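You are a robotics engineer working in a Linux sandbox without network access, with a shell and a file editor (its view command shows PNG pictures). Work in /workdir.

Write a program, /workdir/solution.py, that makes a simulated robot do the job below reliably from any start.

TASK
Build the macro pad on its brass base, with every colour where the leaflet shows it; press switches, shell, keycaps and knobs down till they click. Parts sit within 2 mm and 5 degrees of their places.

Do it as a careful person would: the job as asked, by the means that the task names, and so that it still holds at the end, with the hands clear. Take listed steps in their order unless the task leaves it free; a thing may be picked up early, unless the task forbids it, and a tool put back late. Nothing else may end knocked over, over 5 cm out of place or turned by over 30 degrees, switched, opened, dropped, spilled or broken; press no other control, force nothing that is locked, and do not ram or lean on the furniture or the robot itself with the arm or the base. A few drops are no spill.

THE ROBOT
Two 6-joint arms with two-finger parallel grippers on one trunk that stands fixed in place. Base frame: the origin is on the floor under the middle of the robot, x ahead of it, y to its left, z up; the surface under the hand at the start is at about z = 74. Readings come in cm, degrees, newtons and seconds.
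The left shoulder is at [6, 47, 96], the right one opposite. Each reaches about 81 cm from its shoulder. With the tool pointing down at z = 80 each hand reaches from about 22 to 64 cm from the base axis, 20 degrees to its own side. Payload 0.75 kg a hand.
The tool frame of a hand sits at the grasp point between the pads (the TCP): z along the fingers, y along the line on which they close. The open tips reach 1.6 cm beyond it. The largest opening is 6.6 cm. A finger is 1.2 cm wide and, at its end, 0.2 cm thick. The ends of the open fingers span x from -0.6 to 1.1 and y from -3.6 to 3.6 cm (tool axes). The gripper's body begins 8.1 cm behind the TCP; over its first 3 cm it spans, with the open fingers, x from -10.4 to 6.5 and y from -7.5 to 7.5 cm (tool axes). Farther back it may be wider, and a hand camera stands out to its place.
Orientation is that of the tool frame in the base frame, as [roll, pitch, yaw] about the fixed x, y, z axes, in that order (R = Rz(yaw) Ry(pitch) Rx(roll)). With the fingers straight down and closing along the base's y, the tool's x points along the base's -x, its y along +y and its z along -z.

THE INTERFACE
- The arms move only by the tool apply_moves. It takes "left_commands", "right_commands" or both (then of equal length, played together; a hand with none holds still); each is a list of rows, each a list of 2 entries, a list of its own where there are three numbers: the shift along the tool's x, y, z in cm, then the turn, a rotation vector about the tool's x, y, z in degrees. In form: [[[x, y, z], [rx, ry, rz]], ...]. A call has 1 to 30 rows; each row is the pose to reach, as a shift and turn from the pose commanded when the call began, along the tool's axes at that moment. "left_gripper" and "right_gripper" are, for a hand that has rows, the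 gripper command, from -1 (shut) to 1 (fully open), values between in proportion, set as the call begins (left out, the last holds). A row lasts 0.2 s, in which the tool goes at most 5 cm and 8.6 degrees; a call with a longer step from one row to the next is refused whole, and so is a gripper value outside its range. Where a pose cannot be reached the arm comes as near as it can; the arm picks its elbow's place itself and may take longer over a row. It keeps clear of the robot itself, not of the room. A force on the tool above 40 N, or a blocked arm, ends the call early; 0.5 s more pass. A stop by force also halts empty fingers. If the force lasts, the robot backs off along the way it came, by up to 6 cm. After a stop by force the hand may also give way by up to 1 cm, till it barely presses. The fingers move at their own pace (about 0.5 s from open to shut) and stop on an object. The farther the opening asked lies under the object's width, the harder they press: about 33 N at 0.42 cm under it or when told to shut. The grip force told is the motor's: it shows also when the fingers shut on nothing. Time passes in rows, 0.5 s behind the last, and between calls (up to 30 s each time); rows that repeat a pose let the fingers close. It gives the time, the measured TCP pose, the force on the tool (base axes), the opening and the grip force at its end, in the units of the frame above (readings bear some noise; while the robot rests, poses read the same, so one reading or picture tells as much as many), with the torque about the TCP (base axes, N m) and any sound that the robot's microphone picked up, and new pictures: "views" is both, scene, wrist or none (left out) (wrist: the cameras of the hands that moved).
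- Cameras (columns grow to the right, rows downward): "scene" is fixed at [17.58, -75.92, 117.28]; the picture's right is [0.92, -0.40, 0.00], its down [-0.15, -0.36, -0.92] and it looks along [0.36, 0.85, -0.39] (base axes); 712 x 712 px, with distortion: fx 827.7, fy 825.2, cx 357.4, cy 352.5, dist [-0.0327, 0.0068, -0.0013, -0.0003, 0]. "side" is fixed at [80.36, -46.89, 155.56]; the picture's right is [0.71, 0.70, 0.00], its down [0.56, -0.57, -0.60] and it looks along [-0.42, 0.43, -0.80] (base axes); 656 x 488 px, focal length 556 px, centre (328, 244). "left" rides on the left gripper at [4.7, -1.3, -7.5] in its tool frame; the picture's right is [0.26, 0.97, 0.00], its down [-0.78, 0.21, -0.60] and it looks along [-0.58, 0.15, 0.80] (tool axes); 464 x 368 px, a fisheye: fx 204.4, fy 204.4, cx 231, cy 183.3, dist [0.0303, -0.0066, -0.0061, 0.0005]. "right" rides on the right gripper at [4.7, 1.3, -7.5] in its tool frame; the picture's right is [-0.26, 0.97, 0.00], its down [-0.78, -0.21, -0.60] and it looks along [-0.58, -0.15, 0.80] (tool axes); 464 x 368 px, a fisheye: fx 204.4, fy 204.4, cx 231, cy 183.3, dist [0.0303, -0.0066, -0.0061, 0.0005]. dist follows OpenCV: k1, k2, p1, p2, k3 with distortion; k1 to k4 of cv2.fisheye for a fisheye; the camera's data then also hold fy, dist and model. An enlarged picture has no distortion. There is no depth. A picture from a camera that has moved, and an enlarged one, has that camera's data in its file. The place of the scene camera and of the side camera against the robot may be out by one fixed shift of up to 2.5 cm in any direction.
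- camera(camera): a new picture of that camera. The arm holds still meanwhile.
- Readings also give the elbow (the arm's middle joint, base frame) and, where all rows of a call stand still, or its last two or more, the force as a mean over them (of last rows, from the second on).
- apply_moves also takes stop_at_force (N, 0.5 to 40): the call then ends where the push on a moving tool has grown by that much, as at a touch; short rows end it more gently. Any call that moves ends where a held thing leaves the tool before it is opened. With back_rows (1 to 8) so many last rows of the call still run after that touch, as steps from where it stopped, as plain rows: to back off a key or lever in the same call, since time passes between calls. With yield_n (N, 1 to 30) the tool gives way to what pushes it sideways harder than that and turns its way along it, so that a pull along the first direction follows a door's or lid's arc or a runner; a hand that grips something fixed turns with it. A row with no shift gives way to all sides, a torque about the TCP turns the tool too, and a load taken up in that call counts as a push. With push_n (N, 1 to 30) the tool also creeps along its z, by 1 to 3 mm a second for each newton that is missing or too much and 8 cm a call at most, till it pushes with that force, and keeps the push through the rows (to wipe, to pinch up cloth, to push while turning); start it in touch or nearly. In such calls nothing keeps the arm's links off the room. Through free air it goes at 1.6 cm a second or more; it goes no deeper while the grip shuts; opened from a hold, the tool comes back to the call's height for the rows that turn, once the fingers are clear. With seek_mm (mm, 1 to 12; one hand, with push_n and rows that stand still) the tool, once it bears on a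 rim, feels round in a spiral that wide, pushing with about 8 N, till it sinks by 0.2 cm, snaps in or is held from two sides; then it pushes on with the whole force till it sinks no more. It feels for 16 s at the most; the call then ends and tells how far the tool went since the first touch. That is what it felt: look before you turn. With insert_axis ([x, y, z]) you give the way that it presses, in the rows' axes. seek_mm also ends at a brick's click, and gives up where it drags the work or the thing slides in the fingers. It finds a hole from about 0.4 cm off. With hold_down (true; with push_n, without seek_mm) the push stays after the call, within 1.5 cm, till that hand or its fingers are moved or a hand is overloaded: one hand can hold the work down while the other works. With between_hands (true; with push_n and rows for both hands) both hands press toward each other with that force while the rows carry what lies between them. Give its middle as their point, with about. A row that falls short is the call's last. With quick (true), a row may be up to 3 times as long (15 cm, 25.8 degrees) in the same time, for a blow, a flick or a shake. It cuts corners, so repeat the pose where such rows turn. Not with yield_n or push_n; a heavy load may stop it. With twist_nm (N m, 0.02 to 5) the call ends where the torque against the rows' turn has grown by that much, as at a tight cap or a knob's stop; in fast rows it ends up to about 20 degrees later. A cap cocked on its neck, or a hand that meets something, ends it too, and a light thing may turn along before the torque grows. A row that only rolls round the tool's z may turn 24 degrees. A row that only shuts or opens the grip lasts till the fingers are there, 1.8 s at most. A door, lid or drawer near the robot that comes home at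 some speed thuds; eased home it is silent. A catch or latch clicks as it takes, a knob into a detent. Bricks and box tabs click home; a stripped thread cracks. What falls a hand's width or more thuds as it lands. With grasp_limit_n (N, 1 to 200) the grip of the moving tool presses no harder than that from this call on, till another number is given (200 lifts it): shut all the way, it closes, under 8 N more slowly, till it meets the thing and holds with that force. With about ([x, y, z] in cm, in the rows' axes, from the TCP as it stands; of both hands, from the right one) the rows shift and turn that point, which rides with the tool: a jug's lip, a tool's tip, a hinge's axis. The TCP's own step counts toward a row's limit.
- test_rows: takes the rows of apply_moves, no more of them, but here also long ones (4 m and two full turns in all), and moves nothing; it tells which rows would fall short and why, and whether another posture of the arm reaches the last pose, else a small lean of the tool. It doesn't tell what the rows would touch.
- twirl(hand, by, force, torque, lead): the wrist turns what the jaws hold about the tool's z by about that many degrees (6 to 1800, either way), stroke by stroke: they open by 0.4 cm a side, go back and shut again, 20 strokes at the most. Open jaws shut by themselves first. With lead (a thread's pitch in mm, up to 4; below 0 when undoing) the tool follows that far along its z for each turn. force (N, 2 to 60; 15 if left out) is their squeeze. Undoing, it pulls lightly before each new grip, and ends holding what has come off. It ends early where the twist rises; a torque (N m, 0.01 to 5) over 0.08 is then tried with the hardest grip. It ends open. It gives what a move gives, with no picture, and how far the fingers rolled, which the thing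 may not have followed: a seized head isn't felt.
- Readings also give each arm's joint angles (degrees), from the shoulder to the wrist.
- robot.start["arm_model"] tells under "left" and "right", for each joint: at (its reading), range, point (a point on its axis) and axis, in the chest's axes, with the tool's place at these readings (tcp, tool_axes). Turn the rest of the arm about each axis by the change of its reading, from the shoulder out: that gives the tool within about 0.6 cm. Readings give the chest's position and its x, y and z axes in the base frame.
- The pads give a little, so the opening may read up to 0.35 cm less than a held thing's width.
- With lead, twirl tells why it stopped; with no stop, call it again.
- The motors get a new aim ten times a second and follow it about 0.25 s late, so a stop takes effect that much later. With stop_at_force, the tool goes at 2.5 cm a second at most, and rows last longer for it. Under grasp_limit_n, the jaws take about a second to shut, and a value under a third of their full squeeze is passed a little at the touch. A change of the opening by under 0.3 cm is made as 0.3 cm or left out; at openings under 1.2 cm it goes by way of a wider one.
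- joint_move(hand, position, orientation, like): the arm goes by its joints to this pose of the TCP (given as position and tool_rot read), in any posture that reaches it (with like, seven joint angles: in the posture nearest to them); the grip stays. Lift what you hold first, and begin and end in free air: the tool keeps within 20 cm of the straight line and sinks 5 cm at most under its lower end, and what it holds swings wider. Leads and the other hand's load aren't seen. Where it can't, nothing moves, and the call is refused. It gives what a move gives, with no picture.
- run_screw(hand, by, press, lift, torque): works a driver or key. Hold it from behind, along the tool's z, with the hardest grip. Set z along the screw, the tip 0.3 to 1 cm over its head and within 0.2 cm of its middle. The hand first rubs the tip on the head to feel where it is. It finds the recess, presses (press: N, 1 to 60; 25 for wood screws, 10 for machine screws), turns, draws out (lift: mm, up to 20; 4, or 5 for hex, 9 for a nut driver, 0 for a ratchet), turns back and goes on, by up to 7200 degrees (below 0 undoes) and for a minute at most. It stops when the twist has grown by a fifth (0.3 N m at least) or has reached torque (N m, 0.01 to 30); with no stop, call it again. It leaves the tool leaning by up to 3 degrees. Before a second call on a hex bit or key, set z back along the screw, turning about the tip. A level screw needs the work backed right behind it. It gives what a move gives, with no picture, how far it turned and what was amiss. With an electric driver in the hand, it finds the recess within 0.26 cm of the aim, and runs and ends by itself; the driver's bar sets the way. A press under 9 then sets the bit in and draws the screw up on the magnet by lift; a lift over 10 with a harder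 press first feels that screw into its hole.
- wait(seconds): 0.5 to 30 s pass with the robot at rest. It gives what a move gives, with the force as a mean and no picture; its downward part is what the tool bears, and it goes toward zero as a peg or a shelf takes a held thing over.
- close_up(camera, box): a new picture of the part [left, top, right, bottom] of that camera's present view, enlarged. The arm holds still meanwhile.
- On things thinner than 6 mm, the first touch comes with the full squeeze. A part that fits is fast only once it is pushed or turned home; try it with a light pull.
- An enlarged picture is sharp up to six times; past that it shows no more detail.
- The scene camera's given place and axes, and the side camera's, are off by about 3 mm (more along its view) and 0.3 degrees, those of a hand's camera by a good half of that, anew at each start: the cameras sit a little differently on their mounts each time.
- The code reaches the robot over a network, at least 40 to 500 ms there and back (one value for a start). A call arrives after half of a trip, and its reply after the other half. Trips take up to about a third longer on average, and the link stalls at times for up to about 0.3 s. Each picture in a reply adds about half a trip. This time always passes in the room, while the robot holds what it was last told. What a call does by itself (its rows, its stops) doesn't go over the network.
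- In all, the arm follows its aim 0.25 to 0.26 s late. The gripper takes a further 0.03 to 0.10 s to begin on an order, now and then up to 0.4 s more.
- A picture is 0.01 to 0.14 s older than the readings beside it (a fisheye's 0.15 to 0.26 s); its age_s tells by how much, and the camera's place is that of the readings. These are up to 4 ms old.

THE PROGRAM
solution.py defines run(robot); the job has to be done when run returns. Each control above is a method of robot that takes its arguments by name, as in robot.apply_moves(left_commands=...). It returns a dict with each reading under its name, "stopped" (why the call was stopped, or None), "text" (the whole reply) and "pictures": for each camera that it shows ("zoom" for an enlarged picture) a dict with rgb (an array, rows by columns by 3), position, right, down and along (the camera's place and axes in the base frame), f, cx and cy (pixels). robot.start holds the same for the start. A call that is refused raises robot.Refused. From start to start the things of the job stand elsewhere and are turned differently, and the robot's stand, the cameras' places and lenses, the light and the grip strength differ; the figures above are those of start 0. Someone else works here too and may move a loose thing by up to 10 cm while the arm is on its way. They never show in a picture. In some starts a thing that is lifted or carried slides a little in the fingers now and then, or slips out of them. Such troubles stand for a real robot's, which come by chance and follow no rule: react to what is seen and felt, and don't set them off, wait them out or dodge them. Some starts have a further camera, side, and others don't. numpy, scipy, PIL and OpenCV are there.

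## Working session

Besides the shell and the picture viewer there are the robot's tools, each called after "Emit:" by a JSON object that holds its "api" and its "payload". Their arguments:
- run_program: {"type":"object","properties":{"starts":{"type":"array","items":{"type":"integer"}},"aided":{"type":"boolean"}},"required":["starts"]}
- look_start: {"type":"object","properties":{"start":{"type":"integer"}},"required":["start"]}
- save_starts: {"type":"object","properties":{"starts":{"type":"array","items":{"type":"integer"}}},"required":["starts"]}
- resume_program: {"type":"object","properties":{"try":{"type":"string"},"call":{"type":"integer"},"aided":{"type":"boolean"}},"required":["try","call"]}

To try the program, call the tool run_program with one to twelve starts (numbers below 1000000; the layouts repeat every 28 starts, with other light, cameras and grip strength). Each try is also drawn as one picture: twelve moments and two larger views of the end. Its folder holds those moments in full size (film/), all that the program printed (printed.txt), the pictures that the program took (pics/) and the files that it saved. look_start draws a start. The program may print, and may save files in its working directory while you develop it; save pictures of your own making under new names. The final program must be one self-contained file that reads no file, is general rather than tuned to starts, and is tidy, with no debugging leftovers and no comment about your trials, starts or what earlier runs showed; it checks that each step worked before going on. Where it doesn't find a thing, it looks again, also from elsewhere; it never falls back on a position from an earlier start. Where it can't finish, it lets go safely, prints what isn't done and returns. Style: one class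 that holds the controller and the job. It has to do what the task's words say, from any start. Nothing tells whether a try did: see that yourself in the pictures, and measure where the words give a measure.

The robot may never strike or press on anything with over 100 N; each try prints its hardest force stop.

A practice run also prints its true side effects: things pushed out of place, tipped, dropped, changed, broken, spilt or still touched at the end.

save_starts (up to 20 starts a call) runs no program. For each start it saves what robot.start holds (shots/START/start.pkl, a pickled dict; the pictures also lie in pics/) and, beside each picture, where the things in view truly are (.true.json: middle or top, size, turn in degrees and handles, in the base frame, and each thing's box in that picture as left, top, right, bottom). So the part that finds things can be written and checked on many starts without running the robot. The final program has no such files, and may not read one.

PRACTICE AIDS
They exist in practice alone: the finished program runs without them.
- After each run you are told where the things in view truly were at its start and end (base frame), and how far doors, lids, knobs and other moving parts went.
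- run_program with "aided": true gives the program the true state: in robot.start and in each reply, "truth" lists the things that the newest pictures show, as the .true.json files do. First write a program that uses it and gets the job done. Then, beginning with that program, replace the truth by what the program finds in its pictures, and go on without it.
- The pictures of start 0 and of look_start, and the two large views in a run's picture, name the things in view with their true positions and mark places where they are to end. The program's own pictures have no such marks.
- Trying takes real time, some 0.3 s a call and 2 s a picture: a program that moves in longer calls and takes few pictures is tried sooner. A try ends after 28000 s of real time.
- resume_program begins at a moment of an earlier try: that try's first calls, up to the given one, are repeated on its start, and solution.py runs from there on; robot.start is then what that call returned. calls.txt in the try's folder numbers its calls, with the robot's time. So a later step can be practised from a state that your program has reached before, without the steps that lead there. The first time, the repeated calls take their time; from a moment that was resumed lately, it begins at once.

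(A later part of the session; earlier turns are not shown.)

```bash
cd /workdir && sed -n 1,480p src/40_builder.py
```

```text
# ---------------------------------------------------------------- the job

TABLE = 74.0
TRAVEL = TABLE + 8.5
WORKPLACE = frame((28.4, -2.5, TABLE), (0, 0, -90))         # both hands reach the pad here, pointing down
LOOKOUTS = [(x, y) for x in (30, 43, 55) for y in (-6, 10, 25, 40)]     # of the left hand; the right one mirrors them
TIP = np.array([0.385, 0.0, 1.52])                          # middle of the fingertips in the tool frame
OPEN = 6.6
WRIST = 20.0                                                # how far the wrist lies behind the tool
REACH = 57.3                                                # farthest that a wrist works from its shoulder
TIPPINGS = [(0, 0, 0), (20, 0, 0), (-20, 0, 0), (0, 20, 0), (0, -20, 0)]
LEANS = (-30, -15, 0, 20, 45)                               # as far as the gripper's body stays off the table
UPRIGHT = 45                                                # a part that is tilted by more has tumbled
SURE = 0.47                                                 # the least score of a fit that finds a thing anew
TRIES = 6
AIM = frame((0.08, -0.05, 0))                               # nearer the shoulder, as a small part slides outward on a rim
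BODY = [(x, y, -6.9) for x in np.linspace(-10.4, 6.5, 7) for y in np.linspace(-7.5, 7.5, 6)]    # of the gripper

# A joint comes to rest this far (degrees) behind its command: the middle and half the width of its friction band.
LAG = np.array([-0.06, -1.15, -0.3, 0.0, 0.0, 0.0])
BAND = np.array([0.11, 1.25, 0.3, 0.15, 0.27, 0.2])
SHAKE = np.array([0.4, 0, 0, 0.8, 1.0, 0.8])
STIR = np.array([[0.45, 0, 0, 0, 0, 0], [0, 0, 0, 0, 1.2, 0]]).T
STIFFNESS = np.array([4.3, 4.3, 4.3, 2.1, 2.1, 2.1])        # N m per degree
SHOULDER, ELBOW, BEND, SPIN = 1, 2, 4, 5
PRECISION = np.array([0.015, 0.015, 0.2, 0.7, 0.7, 0.3])    # how nearly a fine step should meet its pose

Trouble = RuntimeError


def grasp(tips, turn, lean=0):
    """Tool pose with the fingertips at a point, the camera's side at a yaw, and the wrist leaning to that side."""
    return frame(tips, (0, 0, turn)) @ frame(turn=(0, lean, 0)) @ DOWN @ frame(-TIP)


def tipped(thing, pose, turn):
    """A pose turned about the thing's middle."""
    middle = frame((0, 0, thing.top / 2))
    return pose @ middle @ frame(turn=turn) @ inv(middle)


def relabelled(part, pose):
    """A pose in which a part looks the same, with its x axis uppermost, or along the pad's if it stands upright."""
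    spin = np.degrees(np.arctan2(pose[2, 1], pose[2, 0])) if tilt_of(pose) > 10 else yaw_of(WORKPLACE) - yaw_of(pose)
    return pose @ frame(turn=(0, 0, part.period * np.round(spin / part.period) if part.period else spin))


def better(fit_a, fit_b, factor):
    return fit_a.ok and fit_a.score > fit_b.score + 0.02 and (fit_a.evidence > factor * fit_b.evidence or not fit_b.ok)


def stance(thing, grip):
    """The pose that a thing takes in a grip: the fingers turn a small one flat to their faces."""
    slope = np.degrees(np.arcsin((thing.pose @ grip)[2, 1]))
    return tipped(thing, thing.pose, -thing.small * slope * unit(np.cross(grip[:3, 1], thing.pose[2, :3])))


def covers(thing, places, margin=0.0):
    """Whether places lie within a margin of a thing's outline, seen from above."""
    if thing.pose is None:
        return np.False_
    return (np.abs(apply(inv(levelled(thing.pose, 0)), places)[..., :2]) < np.add(thing.half, margin)).all(-1)


class PadBuilder:
    """Drags the base to where both hands reach it, builds the pad there, and puts pad and trays back.

    One Kalman filter holds the places of all things and the error of each hand's readings. As that error
    changes with posture, the filter also remembers what it was when the working hand last stood over the pad.
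    """

    def __init__(self, robot):
        self.robot = robot
        self.left, self.right = self.hands = [self.new_hand(name) for name in ("left", "right")]
        self.things = things_of_the_job()
        self.pad, self.case_tray, self.key_tray, *self.parts = self.things
        self.trays = self.case_tray, self.key_tray
        self.at_pad = SimpleNamespace(hand=None, error=np.zeros(6), looked=None)
        for k, item in enumerate([*self.hands, self.at_pad, *self.things]):
            item.block = slice(6 * k, 6 * k + 6)
        self.doubt = np.kron(np.eye(3 + len(self.things)), doubt_of(0.5, 3))
        self.mating = None
        self.read(robot.start)

    # ------------------------------------------------------------ readings and frames

    def new_hand(self, name):
        start = self.robot.start
        tool, eye = tool_of(start, name), view_of(start["pictures"][name])
        return SimpleNamespace(name=name, side=1 if name == "left" else -1, chain=chain_of(start, name),
                               command=tool, rest=np.zeros(6), eye=eye, lens=inv(tool) @ eye.T,
                               mount=inv(tool) @ eye.T, error=np.zeros(6), looked=tool, white=None,
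                               adrift=True, held=None, grip=None, hold=None, source=None)

    def read(self, reply):
        for hand in self.hands:
            hand.tool = tool_of(reply, hand.name)
            joints = np.array(reply[hand.name + "_joint angles"])[JOINTS]
            exact = backward(hand.chain, hand.tool, joints)
            hand.joints = joints if exact is None else exact
            hand.opening = reply[hand.name + "_gripper_width"]
        sounds = " ".join(line for line in reply["text"].splitlines() if line.startswith("heard"))
        if self.mating and ("snap" in sounds or "click" in sounds):
            self.mating.clicked = True

    def call(self, control, **arguments):
        try:
            reply = getattr(self.robot, control)(**arguments)
        except self.robot.Refused as refusal:
            raise Trouble(f"{control} was refused: {refusal}") from refusal
        if "left_position" in reply:
            self.read(reply)
        return reply

    def other(self, hand):
        return self.right if hand is self.left else self.left

    def hand_for(self, thing):
        return self.right if thing.small or thing is self.key_tray else self.left

    @staticmethod
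    def bearing(hand, p):
        out = p - hand.chain.points[SHOULDER]
        return frame(turn=(0, 0, np.degrees(np.arctan2(out[1], out[0]))))

    def corrected(self, hand, T, sign=1):
        """Where the tool truly is when it reads T; with sign -1, what it reads when it truly is at T."""
        out = frame(turn=apply(self.bearing(hand, T[:3, 3]), sign * hand.error[3:])) @ T
        out[:3, 3] = T[:3, 3] + sign * hand.error[:3]
        return out

    def where(self, hand):
        return self.corrected(hand, hand.tool)

    def posture(self, hand, goal):
        """Joint angles that put the tool truly at a pose, or None if it is out of reach."""
        goal = self.corrected(hand, goal, -1)
        waist = yaw_of(self.bearing(hand, goal[:3, 3]))
        spin = wrap(waist + 180 - yaw_of(goal))
        joints = backward(hand.chain, goal, np.array([-hand.side * waist, 30, 80, 0, 70, -hand.side * spin]))
        low, high = hand.chain.limits.T
        return joints if joints is not None and (low + 2 < joints).all() and (joints < high - 2).all() else None

    def reaches(self, hand, goal):
        """Whether a hand can work at a pose, with room left for corrections."""
        if apart(apply(goal, (0, 0, -WRIST)), hand.chain.points[SHOULDER]) > REACH:
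            return False
        joints = self.posture(hand, goal)
        return joints is not None and abs(joints[SPIN]) < 165 and joints[BEND] > 15

    # ------------------------------------------------------------ moving

    def send(self, hand, aims, opening=None, rest=2, **options):
        """Leads the commanded pose through a list of joint angles, and lets the arm come to rest."""
        path, last = [], hand.command
        for aim in aims:
            T = forward(hand.chain, np.clip(aim, *(hand.chain.limits + (0.3, -0.3)).T))[0]
            n = steps_for(last, T, 4.8, 8.3)
            path += [between(last, T, i / n) for i in range(1, n)] + [T]
            last = T
        path += [last] * rest
        if opening is not None:
            options[hand.name + "_gripper"] = float(np.clip(2 * opening / OPEN - 1, -1, 1))
        while path:
            rows = [inv(hand.command) @ T for T in path[:30]]
            options[hand.name + "_commands"] = [[T[:3, 3].tolist(), turn_of(T).tolist()] for T in rows]
            reply = self.call("apply_moves", **options)
            hand.command, path = path[len(rows) - 1], path[30:]
            if reply["stopped"]:
                hand.command, hand.adrift = hand.tool, True
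                raise Trouble(reply["stopped"])

    def slack(self, hand):
        """How far each joint's command leads it, from the middle of its friction band."""
        aim = backward(hand.chain, hand.command, hand.joints)
        return np.zeros(6) if aim is None else aim - hand.joints - LAG

    def follow(self, hand, path, **options):
        """Runs through joint angles, commanding each joint ahead by its friction."""
        way, aims = self.slack(hand) / BAND, []
        for last, joints in zip([hand.joints] + path, path):
            way = np.clip(way + (joints - last) / 0.05, -1, 1)
            aims.append(joints + LAG + way * BAND)
        self.send(hand, aims, **options)

    def line(self, hand, goal, step=2.0, **options):
        """Moves the tool straight to a pose, `step` cm at a time."""
        start, goal = hand.tool, self.corrected(hand, goal, -1)
        n, path = steps_for(start, goal, step, 3 * step), [hand.joints]
        for i in range(n):
            path.append(backward(hand.chain, between(start, goal, (i + 1) / n), path[-1]))
            if path[-1] is None:
                raise Trouble("a place is out of reach")
        self.follow(hand, path[1:], **options)

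    def lowest(self, hand, tool):
        """The least height at which the tool may pass a place. A part is carried low, so that it can't fall far."""
        if not hand.held:
            return TRAVEL
        points = apply(tool, np.vstack([apply(hand.grip, hand.held.form.edges[::7, :3]), BODY]))
        tops = [covers(thing, points, 2.5) * (thing.pose[2, 3] + thing.top)
                for thing in (self.pad, *self.trays, *self.lying()) if thing.pose is not None]
        return tool[2, 3] + 1.2 + (np.max(tops, 0).clip(TABLE + 1.2) - points[:, 2]).max()

    def swing(self, hand, goal, **options):
        """Moves the tool to a pose by its joints, starting and ending gently and not dipping on the way."""
        end = self.posture(hand, goal)
        if end is None:
            raise Trouble("a place is out of reach")
        n = int(np.ceil(np.max(np.abs(end - hand.joints) / (2.5, 2.5, 4, 5, 5, 5)))) + 1
        shares = (1 - np.cos(np.pi * np.arange(n + 1) / n)) / 2
        path = [hand.joints + share * (end - hand.joints) for share in shares]
        poses = np.array([forward(hand.chain, joints)[0] for joints in path])
        places = poses[:, :3, 3]
        if hand.held:
            least = [places[0, 2], *(self.lowest(hand, T) - hand.error[2] for T in poses[1:-1]), places[-1, 2]]
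            places[1:-1, 2] = (least - 0.5 * np.linalg.norm(places[1:-1, None, :2] - places[:, :2], axis=2)).max(1)
        else:
            places[:, 2] = np.maximum(places[:, 2], np.interp(shares, (0, 1), places[[0, -1], 2]))
        exact = [backward(hand.chain, T, joints) for T, joints in zip(poses, path)]
        self.follow(hand, [rough if joints is None else joints for joints, rough in zip(exact, path)][1:], **options)

    def rise(self, hand, by, step=0.7):
        """Goes straight up, or up and toward the shoulder where the arm is too stretched for that."""
        goal = shifted(self.where(hand), (0, 0, by))
        if self.posture(hand, goal) is None:
            goal = shifted(goal, apply(self.bearing(hand, goal[:3, 3]), (-0.4 * by, 0, 0)))
        self.line(hand, goal, step)

    def lift(self, hand):
        """Rises clear of everything round the tool."""
        short = self.lowest(hand, self.where(hand)) - self.where(hand)[2, 3]
        if short > 0.4:
            self.rise(hand, short, 1.5)

    def travel(self, hand, goal, **options):
        """Goes to a pose over the top of everything."""
        self.lift(hand)
        extra = max(self.lowest(hand, goal) - goal[2, 3], 0)
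        self.swing(hand, shifted(goal, (0, 0, extra)), **options)
        if extra > 0.6:
            self.line(hand, goal, 1.5)

    def jump(self, hand, goal):
        """Goes to a pose in free air by the robot's own joint move, which also sets the commanded pose anew."""
        joints = self.posture(hand, goal)
        joints = hand.joints if joints is None else joints
        goal = forward(hand.chain, joints + LAG)[0]
        angles = Rotation.from_matrix(goal[:3, :3]).as_euler("xyz", degrees=True)
        self.call("joint_move", hand=hand.name, position=goal[:3, 3].tolist(), orientation=angles.tolist(),
                  like=np.insert(joints, 2, 0).tolist())
        hand.command, hand.adrift = goal, False

    @staticmethod
    def parking(hand):
        return grasp((31, 33 * hand.side, TABLE + 17), 90 * hand.side)

    def park(self, hand):
        if np.linalg.norm(gap(hand.tool, self.parking(hand))[:3]) > 4:
            self.travel(hand, self.parking(hand))

    def fingers(self, hand, opening, **options):
        self.send(hand, [], opening=opening, rest=4, **options)

    def creep(self, hand, miss, shake=1.0):
        """Moves the tips one small step, never upward. The sticky elbow stays if it can, and a fading shake frees the wrist."""
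        tool, rates = forward(hand.chain, hand.joints)
        rates[:3] += np.radians(np.cross(rates[3:].T, tool[:3, :3] @ TIP)).T
        miss, rates = miss / PRECISION, rates / PRECISION[:, None]
        step = step_without(ELBOW, rates, miss)
        if np.abs(miss - rates @ step).max() > 2:
            step = np.linalg.lstsq(rates, miss, rcond=None)[0]
        if step[SHOULDER] < -0.1:
            step = step_without(SHOULDER, rates, miss)
        slack = np.where(SHAKE * shake > 0, hand.rest, self.slack(hand))
        if step[SHOULDER] > 0.05:
            slack[SHOULDER] = max(slack[SHOULDER], 0.55)
        else:
            step[SHOULDER], slack[SHOULDER] = 0, min(slack[SHOULDER], 0.3)
        aim = hand.joints + LAG + slack + step
        self.send(hand, [aim + SHAKE * shake * share for share in (1, -0.7, 0.4, 0)], rest=1)
        hand.rest += 0.3 * (shake == 1) * np.clip(self.slack(hand) - hand.rest, -0.35, 0.35)

    def miss(self, hand, goal):
        """Shift and turn that would take the fingertips to where they are with the tool at a pose."""
        return gap(self.where(hand) @ frame(TIP), goal @ frame(TIP))

    def lower(self, hand, goal, height=0.0, within=0.05, shake=1.0, step=0.3):
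        """Lets the tool down till it stands at a height over a pose, or bears on something. Gives the height reached."""
        stalls = trims = 0
        for _ in range(25):
            miss = self.miss(hand, goal)
            above = -miss[2] - height
            trims += above < 0.08
            if stalls >= 2 or trims > 4 or (above < 0.08 and np.hypot(*miss[:2]) < within):
                break
            drop = np.clip(above, 0, max(step, above / 2 * (shake == 1))) * (above > 0.08)
            z = hand.tool[2, 3]
            self.creep(hand, np.r_[0.9 * miss[:2], -drop, 0.7 * miss[3:]], shake)
            stalls = (stalls + 1) * (drop > 0 and z - hand.tool[2, 3] < 0.25 * drop)
        return -self.miss(hand, goal)[2]

    def align(self, hand, goal, height, within, sag):
        """Lowers the tool, and comes down anew whenever it ends up aside, or lower than it may sag."""
        for attempt in range(5):
            if attempt:
                self.rise(hand, 1.2)
            over = self.lower(hand, goal, height, within) - height
            if over > 0.3 or (over > -sag and np.hypot(*self.miss(hand, goal)[:2]) < within + 0.04):
                break
        return over

    def stir(self, hand):
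        """Leads the tool round in small circles while it bears on something, so that a part finds its hole."""
        aim = hand.joints + LAG + self.slack(hand)
        turns = np.linspace(0, 3, 25)
        self.send(hand, [aim + np.sin(np.pi * turn / 3) ** 0.5 * STIR @ (np.cos(2 * np.pi * turn), np.sin(2 * np.pi * turn))
                         for turn in turns[1:-1]] + [aim])

    def bear(self, hand, force):
        """Pushes straight down from where the tool is: each joint is led ahead by its share of the load."""
        give = -np.degrees(forward(hand.chain, hand.joints)[1][2]) / 100 * force / STIFFNESS
        slack = self.slack(hand)
        lead = give + BAND * np.sign(give) * (np.abs(give) > 0.05)
        self.send(hand, [hand.joints + LAG + slack + (lead - slack) * share for share in (1 / 3, 2 / 3, 1)])

    def relax(self, hand):
        """Leads every joint to where it stands, so that the tool presses on nothing."""
        self.send(hand, [hand.joints + LAG])

    # ------------------------------------------------------------ measuring

    def picture(self, hand, box=None):
        """A view from a hand's camera, whole or enlarged, set at the camera's true place."""
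        if box is None:
            view = view_of(self.call("camera", camera=hand.name)["pictures"][hand.name])
        else:
            view = view_of(self.call("close_up", camera=hand.name, box=[float(b) for b in box])["pictures"]["zoom"])
        view.reading = view.T @ inv(hand.lens)
        view.T = self.corrected(hand, view.reading) @ hand.mount
        return view

    def in_the_way(self, hand, thing=None):
        """What may hide a thing, with a margin: the hand's fingers, what they hold, and large parts that lie about."""
        tool = self.where(hand)
        others = [(grown(finger_shape(max(hand.opening - 0.1, 0)), 0.03), tool)]
        if hand.held:
            others.append((grown(hand.held.form, 0.25 if not hand.held.small else 0.1), tool @ hand.grip))
        if thing is not None and not thing.rest:
            others += [(grown(part.form, 0.5), part.pose) for part in self.lying() if not part.small]
        return others

    def lying(self):
        """The parts that lie loose in known places."""
        return [part for part in self.parts if part.known and all(part is not hand.held for hand in self.hands)]

    def close_ups(self, hand, form, pose, others, margin, most=3):
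        """Enlarged views that together show what the camera can see of a shape."""
        eye = hand.eye
        eye.T = self.where(hand) @ hand.mount
        pixels = seen_edges(eye, form, pose, others, 1.0).pixels
        if len(pixels) < 8:
            return []
        spare = margin * eye.f[0] / np.linalg.norm(pose[:3, 3] - eye.T[:3, 3])
        along = pixels[:, np.argmax(np.ptp(pixels, axis=0))]
        count = int(min(most, np.ceil(np.ptp(along) / 130)))
        share = np.minimum((along - along.min()) / np.ptp(along) * count, count - 1).astype(int)
        size, views = np.array(eye.rgb.shape[1::-1]), []
        for k in np.unique(share):
            low, high = pixels[share == k].min(0), pixels[share == k].max(0)
            half = np.clip((high - low).max() / 2 + spare, 39, 110)
            middle = np.clip((low + high) / 2, half, size - half)
            views.append(self.picture(hand, np.r_[middle - half, middle + half]))
        return views

    def match(self, hand, thing, views, guesses, doubt, others):
        """The best fit of a thing to views from some first guesses; `ok` tells whether its shape and colour are there."""
        fits = [fit(views, thing.form, guess, doubt, others, seed) for seed, guess in enumerate(guesses)]
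        if max(f.score for f in fits) < thing.good + 0.1:
            fits += [fit(views, thing.form, guesses[0], doubt, others, seed) for seed in (21, 22)]
        found = max(fits, key=lambda f: f.evidence)
        found.ok = found.score > thing.good
        if found.ok and thing.small:
            colours = [each.colour for each in self.things if each.kind == thing.kind]
            found.ok = colour_seen(views, thing, found.pose, hand.white, others, colours) == thing.colour
        if not thing.period:
            found.pose = found.pose @ frame(turn=(0, 0, -yaw_of(inv(guesses[0]) @ found.pose)))
        return found

    def suppose(self, thing, pose, shift, turn):
        """Forgets what was known of a thing's place, for a new guess that may be off by about these amounts."""
        thing.pose = pose
        self.doubt[thing.block] = self.doubt[:, thing.block] = 0
        self.doubt[thing.block, thing.block] = doubt_of(shift, turn)

    def expect(self, hand, thing):
        """How all errors bear on where a hand's camera sees a thing, and the covariance of that."""
        way = gap(hand.looked, hand.tool)
        way = np.linalg.norm(way[:3]) + np.linalg.norm(way[3:5]) + abs(way[5]) / 10
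        self.doubt[hand.block, hand.block] += doubt_of(0.018, 0.08) * way
        hand.looked, p = hand.tool, self.where(hand)[:3, 3]
        effect = np.zeros((6, len(self.doubt)))
        effect[:, thing.block] = np.eye(6)
        effect[:, hand.block] = -lever(inv(thing.pose) @ frame(p))
        effect[:, hand.block][:, 3:] = effect[:, hand.block][:, 3:] @ self.bearing(hand, p)[:3, :3]
        glimpse = hand.held is not None and not hand.held.small
        noise = doubt_of(0.25, 1) if thing in self.trays else doubt_of(0.08, 0.6) if glimpse else doubt_of(0.02, 0.15)
        return effect, effect @ self.doubt @ effect.T + noise

    def learn(self, hand, thing, found):
        """Shares what a fit has shown between the hand's error and the places of the things."""
        effect, doubt = self.expect(hand, thing)
        gain = self.doubt @ effect.T @ np.linalg.inv(doubt)
        change = gain @ change_of(inv(thing.pose) @ found.pose)
        self.doubt -= gain @ (doubt - found.doubt) @ gain.T
        for each in *self.hands, self.at_pad:
            each.error += change[each.block]
        for each in self.things:
            if each.pose is not None:
                each.pose = each.pose @ frame(*change[each.block].reshape(2, 3))

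    def copy_error(self, source, target):
        """Hands on an estimate of a hand's error with all that is known about it."""
        target.error, target.looked = source.error.copy(), source.looked
        self.doubt[target.block] = self.doubt[source.block]
        self.doubt[:, target.block] = self.doubt[:, source.block]

    def measure(self, hand, thing, wary=True):
        """Looks closely at a thing where it should be. Tells whether it is there.

        A wary look also allows for a surprise: the thing shifted or tipped, or one key mistaken for the next.
        """
        (effect, doubt), others = self.expect(hand, thing), self.in_the_way(hand, thing)
        margin = 0.4 + 0.5 * wary + 2.5 * np.sqrt(doubt[:2, :2].max())
        views = self.close_ups(hand, thing.form, thing.pose, others, margin)
        found = self.match(hand, thing, views, [thing.pose], doubt, others)
        if wary and thing.small:
            guesses = [tipped(thing, found.pose, turn) for turn in TIPPINGS]
            wide = self.match(hand, thing, views, guesses, doubt_of(0.25, (4, 4, 2)), others)
            if better(wide, found, 1.04):
                found = wide
                self.suppose(thing, found.pose, 5, 30)
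        elif wary:
            loose, surprise = thing.rest > 0, np.zeros_like(self.doubt)
            surprise[hand.block, hand.block] = doubt_of(0.15, 0.8)
            surprise[thing.block, thing.block] = doubt_of((0.5, 0.5, 0.2 * loose), (3 * loose, 0.7 * loose, 2))
            steps = (0,) if thing in self.trays else (0, -PITCH, PITCH)
            guesses = [pose @ frame((x, 0, 0)) for pose in (found.pose, thing.pose) for x in steps]
            wide = self.match(hand, thing, views, guesses, doubt + effect @ surprise @ effect.T, others)
            if better(wide, found, 1.15):
                found = wide
                self.doubt += surprise
        if found.ok:
            self.learn(hand, thing, found)
        return found.ok

    def insist(self, hand, thing, wary=True):
        thing.known = self.measure(hand, thing, wary)
        if not thing.known:
            raise Trouble(f"the {thing.name} isn't where it was")

    def measure_grip(self, hand):
        """Finds how the held part sits in the fingers, between which it may have slid or swung."""
        tool, part = self.where(hand), hand.held
        others = self.in_the_way(hand)[:1]
        views = self.close_ups(hand, part.form, tool @ hand.grip, others, 0.7, 2)
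        for view in views:
            view.T = tool @ hand.mount
        found = self.match(hand, part, views, [tool @ hand.grip], doubt_of((0.15, 0.1, 0.2), (1.3, 2, 1.3)), others)
        if found.score < part.good + 0.08:
            swung = [tool @ frame(TIP) @ frame(turn=(0, by, 0)) @ frame(-TIP) @ hand.grip for by in (0, -12, 12, -24, 24)]
            wide = self.match(hand, part, views, swung, doubt_of((0.4, 0.1, 0.4), (2, 6, 2)), others)
            found = wide if wide.score > found.score + 0.04 else found
        if not found.ok:
            raise Trouble(f"the {part.name} doesn't sit in the fingers as it should")
        hand.grip = inv(tool) @ found.pose

    def find_fingers(self, hand):
        """Learns how the camera sits on the hand from the outline of the fingers."""
        self.fingers(hand, 3.0)
```

```bash
cd /workdir && sed -n 481,1016p src/40_builder.py | head -c 29000
```

```text
        view = self.picture(hand, (140, 90, 324, 274))
        found = fit([view], finger_shape(hand.opening), view.T @ inv(hand.mount), doubt_of(0.2, 0.2))
        if found.score > 0.35:
            hand.mount = inv(found.pose) @ view.T

    # ------------------------------------------------------------ finding

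    def look_out(self, hand, middle, distance=32):
        """A whole view with a point of the table in the part that the fingers leave free, if the arm gets there."""
        for lean in (10, 20, 30, 40):
            goal = self.bearing(hand, middle) @ grasp((0, 0, 0), 180, lean)
            goal[:3, 3] = middle - goal[:3, :3] @ (hand.mount[:3, 3] + (-distance / 8, 0, distance))
            joints = self.posture(hand, goal)
            if joints is not None and joints[ELBOW] > 25:
                self.park(self.other(hand))
                self.travel(hand, goal, opening=None if hand.held else OPEN)
                view = self.picture(hand)
                hand.white = table_tone(view, middle, self.in_the_way(hand))
                return view
        return None

    def footing(self, thing, p):
        """How high above the table a thing would lie at a place."""
        if thing.rest and covers(self.pad, p):
            return thing.seat
        on_tray = any(tray.pose is None or covers(tray, p) for tray in self.trays)
        return thing.rest if on_tray else min(thing.rest, 0.2)

    def confirm(self, hand, thing, guess):
        """Checks a sighting in enlarged views, every way round that the thing may lie, and notes its place."""
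        def suppose(pose):
            stands = not thing.rest
            tilt = 0.05 if stands else 1 if thing.small else 3
            self.suppose(thing, levelled(pose, guess[2, 3]), (5, 5, 0.02 if stands else 0.5), (tilt, tilt, 10))

        ray = guess[:3, 3] - (self.where(hand) @ hand.mount)[:3, 3]
        guess = shifted(guess, ray / ray[2] * (TABLE + self.footing(thing, guess[:3, 3]) - guess[2, 3]))
        suppose(guess)
        prior, others = self.expect(hand, thing)[1], self.in_the_way(hand, thing)
        views = self.close_ups(hand, thing.form, guess, others, 1.5)
        turns = {self.case_tray.kind: (0, 90), "board": (0, 180), "plate": (0, 180), "shell": (0, 180)}
        fits = []
        for turn in turns.get(thing.kind, (0,)):
            pose = guess @ frame(turn=(0, 0, turn))
            if thing is self.pad or 0 < thing.period < 360:
                period = min(thing.period, 180)
                pose = pose @ frame(turn=(0, 0, period * np.round(wrap(yaw_of(WORKPLACE) - yaw_of(pose)) / period)))
            elif not thing.period:
                pose = frame(pose[:3, 3]) @ frame(turn=turn_of(WORKPLACE))
            ray = apply(inv(pose), hand.eye.T[:3, 3])
            aside = 1.0 if thing in self.trays else 0.3
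            doubt = doubt_of((aside, aside, 0.05), (*np.sqrt(prior.diagonal()[3:5]), 6 if thing.small else 2))
            doubt[:3, :3] += np.outer(ray, ray) / ray[2] ** 2 * prior[2, 2]
            fits.append(self.match(hand, thing, views, [pose], doubt, others))
        found = max(fits, key=lambda f: f.score)
        found.ok &= found.score > SURE
        if found.ok:
            suppose(found.pose)
            self.learn(hand, thing, found)
        return found.ok

    def look_around(self, hand, near):
        """Gives views, each with its middle: one round a point, and then one from each lookout, the nearest first."""
        lookouts = sorted([(x, hand.side * y) for x, y in LOOKOUTS], key=lambda p: apart(p, near))
        for middle in [np.array([*p[:2], TABLE]) for p in [near] + lookouts]:
            view = self.look_out(hand, middle)
            if view is not None:
                yield view, middle

    def search(self, hand, things, near):
        """Looks for things that lie the right way up."""
        if all(thing.known for thing in things):
            return
        for view, middle in self.look_around(hand, near):
            seen = [(score, thing, inv(view.T) @ pose) for thing in things if not thing.known
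                    for score, pose in sightings(view, thing, middle, hand.white, self.in_the_way(hand))]
            for _, thing, pose in sorted(seen, key=lambda sighting: (sighting[1] in self.trays, -sighting[0])):
                pose, last = self.corrected(hand, view.reading) @ hand.mount @ pose, thing.pose
                if not thing.known and not self.lying_at(pose, thing.small):
                    thing.known = self.confirm(hand, thing, pose)
                    thing.pose = thing.pose if thing.known else last
            if all(thing.known for thing in things):
                return

    def lying_at(self, pose, small):
        """The small or large parts that are held to lie at a place."""
        return [part for part in self.lying() if part.small == small and apart(part.pose[:3, 3], pose[:3, 3]) < 1.2]

    def room(self, points, thing):
        """About how far points keep off the table, and off all known things but one."""
        around = [each for each in (self.pad, *self.trays, *self.lying()) if each.known and each is not thing]
        return min([points[:, 2].min() - TABLE] + [clearance(each.form, apply(inv(each.pose), points)) for each in around])

    def examine(self, hand, part, sighting):
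        """Tries a small part on all its sides against a sighting. Notes its place, unless that is some other part's."""
        eye, others = (self.where(hand) @ hand.mount)[:3, 3], self.in_the_way(hand)
        ray = apply(sighting, (0, 0, part.face)) - eye
        middles = [eye + ray / ray[2] * (TABLE + height - eye[2]) for height in np.arange(5.5, 0.5, -0.2)]
        middle = next((p for p in middles if self.room(p - [(0, 0, 0.6)], part) < 0), middles[-1])
        views = self.close_ups(hand, part.form, frame(middle - (0, 0, part.top / 2)), others, 1.2)
        guess = relabelled(part, fit_anyhow(views, part, middle, ray, others).pose)
        found = self.match(hand, part, views, [guess], doubt_of(0.2, 3), others)
        if not found.ok or found.score < SURE:
            return
        fitted = [(each, self.pad.pose @ each.place) for each in self.things if each.small and each not in self.parts]
        for rival, pose in fitted + [(each, each.pose) for each in self.lying() if each.small]:
            if apart(pose[:3, 3], middle) < 1.8:
                guess = frame((*(middle - ray / ray[2] * (middle[2] - pose[2, 3] - rival.top / 2))[:2], pose[2, 3]), turn_of(pose))
                other = self.match(hand, rival, views, [guess], doubt_of(0.3, 3), others)
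                if other.ok and other.score > SURE and 1.5 * other.evidence > found.evidence:
                    return
        for mistaken in self.lying_at(found.pose, True):
            mistaken.known = False
        self.suppose(part, found.pose, 5, 30)
        self.learn(hand, part, found)
        part.known = True

    def track_down(self, hand, part, near):
        """Looks for a small part however it lies, going close to each spot of its colour."""
        visited = []
        for view, middle in self.look_around(hand, near):
            for _, pose in sightings(view, part, middle, hand.white, self.in_the_way(hand)):
                spot = np.array([*pose[:2, 3], TABLE])
                close = all(apart(spot, p) > 1.5 for p in visited) and self.look_out(hand, spot, 18)
                if close:
                    visited.append(spot)
                    for _, sighting in sightings(close, part, spot, hand.white, self.in_the_way(hand), 2, 2.5):
                        self.examine(hand, part, sighting)
                        if part.known:
                            return

    def find(self, hand, thing):
        """Makes sure that a thing's place is known."""
        near = (50, 20 * hand.side * (thing is not self.pad)) if thing.pose is None else thing.pose[:3, 3]
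        if thing is self.pad and not thing.known:
            self.at_pad.hand = None
        for seeker in hand, self.other(hand):
            if not thing.known and not (seeker.held and seeker is not hand):
                if thing.small:
                    self.track_down(seeker, thing, near)
                else:
                    self.search(seeker, [thing], near)
        if not thing.known:
            raise Trouble(f"the {thing.name} is nowhere to be seen")

    # ------------------------------------------------------------ gripping

    def holds(self, hand, thing):
        """The ways to hold a thing, each as a cost, the tool's pose in the thing's frame and the width between the fingers."""
        turn, (hx, hy) = 90 + 90 * hand.side, thing.half
        if thing is self.pad:
            return [(0.01 * (along + lean), grasp((-hand.side * along, 0, thing.tips), turn, lean), 2 * hy)
                    for along in (0, 4, 7) for lean in (0, 10, 18, 26)]
        if thing in self.trays:
            rim = [(0.02 * abs(x), grasp((x, 0.15 - hy, thing.tips), turn), 0.3) for x in range(-8, 9)]
            rails = [(0.1 + 0.002 * abs(y), grasp((x, y, thing.tips), -90), 0.6) for x in (-5, 5) for y in range(-9, 5)]
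            return rim + rails * (thing is self.case_tray)
        if thing.small:
            return [(0.3 * higher + abs(wrap(spin)) / 2000, grasp((0, 0, thing.tips + higher), spin), 2 * hy)
                    for spin in range(0, 360, thing.period or 30) for higher in (0, 0.2, 0.35)
                    if tilt_of(thing.pose) < UPRIGHT]
        return [(0.01 * abs(along) + 0.3 * higher + flip / 9000, grasp((along, 0, thing.tips + higher), turn + flip), 2 * hy)
                for along in (0, -1.5, 1.5, -3, 3) for higher in (0, 0.2, 0.35) for flip in (0, 180)]

    @staticmethod
    def rescues(part):
        """Holds from above on a small part however it lies, the cheaper the nearer they let it be turned to upright."""
        holds = []
        for spin in range(0, 360, part.period or 30):
            middle = frame((0, 0, part.top / 2), (0, 0, spin))
            up = (part.pose @ middle)[2]
            tilt = np.degrees(np.arctan2(-up[0], up[2]))
            for lean in LEANS:
                left = min(abs(wrap(tilt + end - lean)) for end in LEANS)
                holds += [(max(left, 25) / 200 + abs(lean) / 1000 + 0.3 * higher,
                           middle @ frame(turn=(0, -tilt, 0)) @ grasp((0, 0, higher - 0.3), 0, lean), 2 * part.half[1])
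                          for higher in (0, 0.2)]
        return holds

    def choose_hold(self, hand, thing, holds, goal=None):
        """The hold that leaves the hand most clear of other things, within reach here and at a goal, or None."""
        sunk = thing.small * min(self.room(apply(thing.pose, thing.form.edges[::5, :3]), thing), 0)
        ranked = []
        for cost, grip, width in holds:
            opening, slope = min(width + (1.2 if width > 1 else 2.2), OPEN), abs((thing.pose @ grip)[2, 1])
            tips = [TIP + (x * (0.5 + 0.35 * up), side * y, -up) for x in (-1, 0, 1) for side in (-1, 1)
                    for up in (0, 0.8, 1.6, 2.4) for y in np.linspace(width / 2 + 0.1, opening / 2 + 0.2 + 0.45 * up, 4)]
            if slope < 0.6:
                points = apply(stance(thing, grip) @ grip, tips + BODY) - (0, 0, sunk)
                clear = min(self.room(points, thing), 0.25 if width > 1 else 1.0)
                ranked.append(SimpleNamespace(cost=cost + slope - clear, grip=grip, width=width, opening=opening))
        for hold in sorted(ranked, key=lambda hold: hold.cost):
            if self.reaches(hand, stance(thing, hold.grip) @ hold.grip) and (thing.small or self.reaches(hand, goal @ hold.grip)):
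                return hold
        return None

    def seize(self, hand, thing, hold):
        """Brings the fingers round a thing, looking at it twice on the way down, and shuts them."""
        def goal(height=0.0):
            return shifted(stance(thing, hold.grip) @ hold.grip, (0, 0, height))

        if hold is None:
            raise Trouble(f"the {thing.name} is out of reach")
        clear, tray = max(thing.top - thing.tips, 0), thing in self.trays
        self.park(self.other(hand))
        self.travel(hand, goal(clear + 2.5 + 6 * tray), opening=hold.opening)
        self.doubt[thing.block, thing.block] += doubt_of((0.2, 0.2, 0), (0, 0, 0.5))
        self.insist(hand, thing)
        if tray or apart(self.where(hand)[:3, 3], goal()[:3, 3]) > 0.5:
            self.line(hand, goal(clear + 2), 0.6)
        self.lower(hand, goal(), clear + 0.6, 0.2)
        if not tray:
            self.insist(hand, thing, wary=tilt_of(thing.pose) > UPRIGHT)
        if self.align(hand, goal(), 0, 0.08, 0.15) > 0.4:
            raise Trouble(f"the fingers don't get round the {thing.name}")
        self.fingers(hand, 0, grasp_limit_n=thing.squeeze)
        if not max(hold.width - 0.4, 0.1) < hand.opening < hold.width + 0.15:
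            thing.known = False
            raise Trouble(f"the grip on the {thing.name} missed")
        spin = thing.small * np.degrees(np.arctan2(hold.grip[0, 1], -hold.grip[1, 1]))
        hand.held, hand.hold = thing, hold
        hand.grip = inv(self.where(hand)) @ stance(thing, hold.grip) @ frame(turn=(0, 0, spin))
        if hand.source is None or not covers(self.pad, thing.pose[:3, 3]):
            hand.source = hand.tool @ hand.grip

    def let_go(self, hand):
        """Opens the fingers round what they hold, and lifts them clear."""
        self.relax(hand)
        thing, hand.held = hand.held, None
        pose = self.where(hand) @ hand.grip
        if thing.rest:
            self.suppose(thing, pose, 0.2, 2)
        else:
            self.suppose(thing, levelled(pose, TABLE), (0.3, 0.3, 0.02), (0.05, 0.05, 1.5))
        self.fingers(hand, min(hand.hold.opening, hand.hold.width + 0.9))
        self.rise(hand, 3)

    def drag(self, hand, thing, stops):
        """Slides the pad or a tray over the table through level poses, with all that lies on it, and looks at it there."""
        self.seize(hand, thing, self.choose_hold(hand, thing, self.holds(hand, thing), stops[-1]))
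        thing.home = thing.pose if thing.home is None else thing.home
        riders = [(part, inv(thing.pose) @ part.pose) for part in self.lying() if covers(thing, part.pose[:3, 3])]
        try:
            for stop in stops:
                self.line(hand, shifted(stop, (0, 0, 0.05)) @ inv(hand.grip), 0.9)
            beyond = shifted(stop, (*gap(self.where(hand) @ hand.grip, stop)[:2], 0.05)) @ inv(hand.grip)
            if self.posture(hand, beyond) is not None:
                self.line(hand, beyond, 0.5)
        finally:
            self.let_go(hand)
            for part, place in riders:
                self.suppose(part, thing.pose @ place, 0.4, 2)
        if thing in self.trays:
            self.rise(hand, 6, 1.5)
        self.insist(hand, thing)

    # ------------------------------------------------------------ bringing things within reach

    def move_pad(self, goal):
        """Drags the pad to a pose, passing between the trays only straight toward or away from the robot."""
        near, far = sorted((self.pad.pose[:3, 3], goal[:3, 3]), key=lambda p: p[0])
        corner = frame((near[0] + 3, far[1], TABLE), turn_of(goal))
        hand = min(self.hands, key=lambda hand: (hand.held is not None, apart(far, hand.chain.points[SHOULDER]) - hand.side))
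        self.at_pad.hand = None
        self.drag(hand, self.pad, [corner, goal] if far[0] > corner[0, 3] else [goal])

    def haul(self, tray, goal):
        """Drags a tray to a pose, and finds the parts on it before and after."""
        hand = self.hand_for(tray)
        self.search(hand, [part for part in self.parts if self.hand_for(part) is hand], tray.pose[:3, 3])
        riders = [part for part in self.lying() if covers(tray, part.pose[:3, 3])]
        try:
            self.drag(hand, tray, [goal])
        finally:
            for part in riders:
                part.known = False
        self.search(hand, riders, tray.pose[:3, 3])

    def bring_near(self, hand, part):
        """Hauls the tray under a part toward the robot till the hand reaches all that lies on it."""
        tray = self.key_tray if part.small else self.case_tray
        self.find(hand, tray)
        if not covers(tray, part.pose[:3, 3]):
            return
        way = unit(np.array([-1.0, -(tray is self.key_tray), 0]))
        places = [each.pose[:3, 3] for each in self.lying() if covers(tray, each.pose[:3, 3])]
        for length in np.arange(2, 16, 0.5):
            if max(apart(p + length * way, hand.chain.points[SHOULDER]) for p in places) < REACH - 1.5:
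                break
        self.haul(tray, shifted(tray.pose, length * way))

    def landing(self, hand):
        """A tool pose that sets the held part on the bare table, leaning so that the part is nearest to upright."""
        part = hand.held
        lean = min(LEANS, key=lambda lean: max(tilt_of(grasp((0, 0, 0), 0, lean) @ hand.grip), 15) + abs(lean) / 100)
        spots = [np.array([x, y, TABLE + 0.5]) for x in range(25, 42, 2) for y in range(-40, 0, 2)]
        for spot in sorted(spots, key=lambda p: apart(p, hand.tool[:3, 3])):
            if not any(covers(thing, spot, 4) for thing in (self.pad, *self.trays, *self.lying())):
                for turn in sorted(range(0, 360, 20), key=lambda turn: abs(wrap(turn - yaw_of(hand.tool)))):
                    goals = [grasp(spot, turn, each) for each in (lean, LEANS[0], LEANS[-1])]
                    if all(self.reaches(hand, goal) and self.room(apply(goal, BODY), part) > 0.3 for goal in goals):
                        return shifted(goals[0], (0, 0, TABLE - apply(goals[0] @ hand.grip, part.form.edges[:, :3])[:, 2].min()))
        raise Trouble(f"there is no room to set the {part.name} down")

    def fetch(self, hand, part):
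        """Moves a small part that has tumbled or strayed to the bare table, and turns it toward upright on the way."""
        self.seize(hand, part, self.choose_hold(hand, part, self.rescues(part)))
        hand.source = self.corrected(hand, self.landing(hand), -1) @ hand.grip
        self.put_down(hand)

    def ready_pad(self, hand):
        """Sees to it that both hands reach the pad, and that this one has had a good look at it."""
        if hand.held and not hand.held.small and not (self.pad.known and self.at_pad.hand is hand):
            self.put_down(hand)
        self.find(hand, self.pad)
        if not all(self.reaches(self.hand_for(part), self.over(part, (0, 0, part.tips))) for part in self.parts):
            self.move_pad(WORKPLACE)
        if self.at_pad.hand is not hand:
            self.park(self.other(hand))
            for height in (9, 4):
                goal = self.pad.pose @ grasp((0, 0, self.pad.top + height), 90 + 90 * hand.side)
                self.travel(hand, goal, opening=None if hand.held else OPEN)
                self.insist(hand, self.pad)
            self.at_pad.hand = hand
            self.copy_error(hand, self.at_pad)

    # ------------------------------------------------------------ building

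    def over(self, part, tips):
        """Tool pose with the fingertips at a point of a part that is in its place."""
        return self.pad.pose @ part.place @ grasp(tips, 90 + 90 * self.hand_for(part).side)

    def pick(self, hand, part):
        def hold():
            self.find(hand, part)
            return self.choose_hold(hand, part, self.holds(hand, part), WORKPLACE @ part.place)

        if hold() is None and tilt_of(part.pose) < UPRIGHT:
            self.bring_near(hand, part)
        for _ in range(4):
            if part.small and hold() is None:
                self.fetch(hand, part)
        self.seize(hand, part, hold())
        self.lift(hand)
        self.measure_grip(hand)

    @staticmethod
    def overreach(hand):
        """How much farther down the held part the fingertips are than they should be."""
        return hand.held.tips - apply(inv(hand.grip), TIP)[2]

    def insert(self, hand, part):
        """Carries the held part over its place on the pad and lets it down as far as it slides."""
        def goal(height=0.0):
            return shifted(self.pad.pose @ (AIM if part.small else frame()) @ part.place @ inv(hand.grip), (0, 0, height))

        self.park(self.other(hand))
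        self.copy_error(self.at_pad, hand)
        self.travel(hand, goal(part.entry + 2.3) if part.small else goal(3.7) @ frame((0, 4.5 * hand.side, 0)))
        self.measure_grip(hand)
        self.insist(hand, self.pad)
        if apart(self.where(hand)[:3, 3], goal()[:3, 3]) > 0.8:
            self.line(hand, goal(4.5), 0.6)
        if not part.small:
            self.align(hand, goal(), 3.0, 0.1, 0.5)
        self.lower(hand, goal(), part.entry + 0.9, 0.12)
        self.measure_grip(hand)
        self.measure(hand, self.pad, wary=False)
        self.align(hand, goal(), part.entry + 0.1, 0.04, 0.25)
        for stirred in (False, True):
            if stirred:
                self.stir(hand)
                self.measure_grip(hand)
            height = self.lower(hand, goal(), 0.15 * (part.kind == "switch"), 0.2, 0.5, 0.16 if part.small else 0.4)
            aside = np.hypot(*gap(self.where(hand) @ hand.grip, self.pad.pose @ part.place)[:2])
            if height < part.free + np.clip(self.overreach(hand), 0, 0.15) and aside < 0.24:
                return
        raise Trouble(f"the {part.name} doesn't slide into its place")

    def press(self, hand, part, most):
        """Presses ever harder till a click is heard."""
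        for force in range(8, most + 1, 6):
            if not part.clicked:
                self.bear(hand, force)

    def tap(self, hand, part):
        """Presses a part that lies in its place with the shut fingertips."""
        self.mating, goal = part, self.over(part, part.button)
        if np.linalg.norm(gap(self.where(hand), shifted(goal, (0, 0, 2)))[:3]) > 1:
            self.line(hand, shifted(goal, (0, 0, 2)), 0.6)
        self.fingers(hand, 0, grasp_limit_n=200)
        self.lower(hand, goal, 0.55)
        self.lower(hand, goal, 0, 0.2)
        self.press(hand, part, 20)
        self.relax(hand)
        self.rise(hand, 3)

    def sits(self, hand, part):
        """Looks at the pad and at a part on it. Tells whether the part lies in its place, pressed home or not."""
        part.known = False
        self.doubt[self.pad.block, self.pad.block] += doubt_of((0.1, 0.1, 0), (0, 0, 0.5))
        bare, self.pad.form = self.pad.form, shape(self.pad.form, moved(part.form, part.place))
        try:
            whole = self.measure(hand, self.pad, wary=False)
        finally:
            self.pad.form = bare
        part.known = self.measure(hand, part)
        if self.at_pad.hand is hand:
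            self.copy_error(hand, self.at_pad)
        return part.known and self.in_place(part, part.pose) and (whole or part.small)

    def in_place(self, part, pose):
        off = inv(self.pad.pose @ part.place) @ pose
        turn = abs(yaw_of(off)) if part.period else 0
        return np.hypot(*off[:2, 3]) < 0.2 and off[2, 3] < 0.4 and tilt_of(off) < (7 if part.small else 2.5) and turn < 5

    def lies_ready(self, hand, part):
        """Whether a part that isn't held lies in its place already."""
        self.find(hand, part)
        if apart(part.pose[:3, 3], (self.pad.pose @ part.place)[:3, 3]) > 1:
            return False
        self.travel(hand, self.over(part, (0, 0, part.top + 2)), opening=OPEN)
        return self.sits(hand, part)

    def lay(self, hand, part):
        """Takes a part and lays it in its place. It is pressed in the same go, unless the fingers are in its way."""
        if not hand.held and covers(self.pad, part.pose[:3, 3]):
            self.pick(hand, part)
        self.ready_pad(hand)
        if not hand.held:
            self.pick(hand, part)
        if self.overreach(hand) > 0.35 or tilt_of(DOWN @ hand.grip) > 25:
            self.put_down(hand)
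            raise Trouble(f"the {part.name} was gripped too low or askew")
        self.mating = part
        self.insert(hand, part)
        if part.kind != "switch":
            self.press(hand, part, 20 if part.button else 8)
            if part.button and not part.clicked:
                self.measure_grip(hand)
                if not self.in_place(part, self.where(hand) @ hand.grip):
                    raise Trouble(f"the {part.name} doesn't go down")
        self.let_go(hand)
        if not self.sits(hand, part) and not part.clicked:
            raise Trouble(f"the {part.name} doesn't lie in its place")

    def assemble(self, part):
        """Puts a part in its place on the pad, and presses it till it clicks if it is one that does."""
        hand = self.hand_for(part)
        if not part.clicked and (hand.held or not self.lies_ready(hand, part)):
            self.lay(hand, part)
        if part.button and not part.clicked:
            self.tap(hand, part)
        if part.button and not part.clicked:
            raise Trouble(f"the {part.name} hasn't clicked")
        self.pad.form = shape(self.pad.form, moved(part.form, part.place))
        if not part.small:
            self.pad.colour, self.pad.face = part.colour, part.seat + part.face
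        self.pad.top = max(self.pad.top, part.seat + part.top)
        self.parts.remove(part)
        part.known = False

    # ------------------------------------------------------------ the whole job

    def put_down(self, hand):
        """Lays the held part back where it was taken from."""
        part = hand.held
        goal = self.corrected(hand, hand.source @ inv(hand.grip))
        self.travel(hand, shifted(goal, (0, 0, 2.5)))
        self.align(hand, goal, 0.8, 0.05, 0.3)
        self.lower(hand, goal, 0, 0.2)
        self.let_go(hand)
        part.known = False

    def recover(self, keep=False):
        """Gets both hands into free air after a mishap. A part that is still held is kept or laid back."""
        for hand in self.hands:
            thing = hand.held
            if thing and (thing.clicked or not thing.rest or hand.opening < hand.hold.width - 0.4):
                self.let_go(hand)
                thing.known = False
            elif self.where(hand)[2, 3] < TRAVEL - 1:
                self.relax(hand)
                if not thing:
                    self.fingers(hand, min(hand.opening + 1, OPEN))
            self.lift(hand)
            if hand.adrift:
                self.jump(hand, self.where(hand))
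            if hand.held and not keep:
                self.put_down(hand)

    def persist(self, step, *arguments):
        """Tries a step till it works, with a fresh grip on every other try. Tells whether it did."""
        for attempt in range(TRIES):
            try:
                if attempt:
                    self.recover(keep=attempt % 2 == 1)
                step(*arguments)
                return True
            except Trouble as trouble:
                print(f"Try {attempt + 1}: {trouble}.")
        if step != self.recover:
            self.persist(self.recover)
        return False

    def wake(self):
        """Brings each hand to its own side, the one that is farther over first."""
        for hand in sorted(self.hands, key=lambda hand: -hand.side * hand.tool[1, 3]):
            self.jump(hand, self.parking(hand))
            self.find_fingers(hand)

    def survey(self):
        self.find(self.left, self.pad)
        for hand, tray in zip(self.hands, self.trays):
            parts = [part for part in self.parts if self.hand_for(part) is hand]
            self.search(hand, parts + [tray], self.pad.pose[:3, 3] + (3, 26 * hand.side, 0))

    def put_back(self, thing):
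        if thing.home is not None:
            self.find(self.hand_for(thing), thing)
            astray = apart(thing.pose[:3, 3], thing.home[:3, 3]) > 1.5
            if astray and thing is self.pad:
                self.move_pad(thing.home)
            elif astray:
                self.haul(thing, thing.home)

    def run(self):
        going = self.persist(self.wake) and self.persist(self.survey)
        while going and self.parts:
            going = self.persist(self.assemble, self.parts[0])
        undone = [f"fitting the {part.name}" for part in self.parts]
        undone += [f"putting the {thing.name} back" for thing in (*self.trays, self.pad)
                   if not self.persist(self.put_back, thing)]
        for hand in self.hands:
            self.persist(self.park, hand)
        print("Not done: " + ", ".join(undone) + "." if undone else "The macro pad is built.")
```

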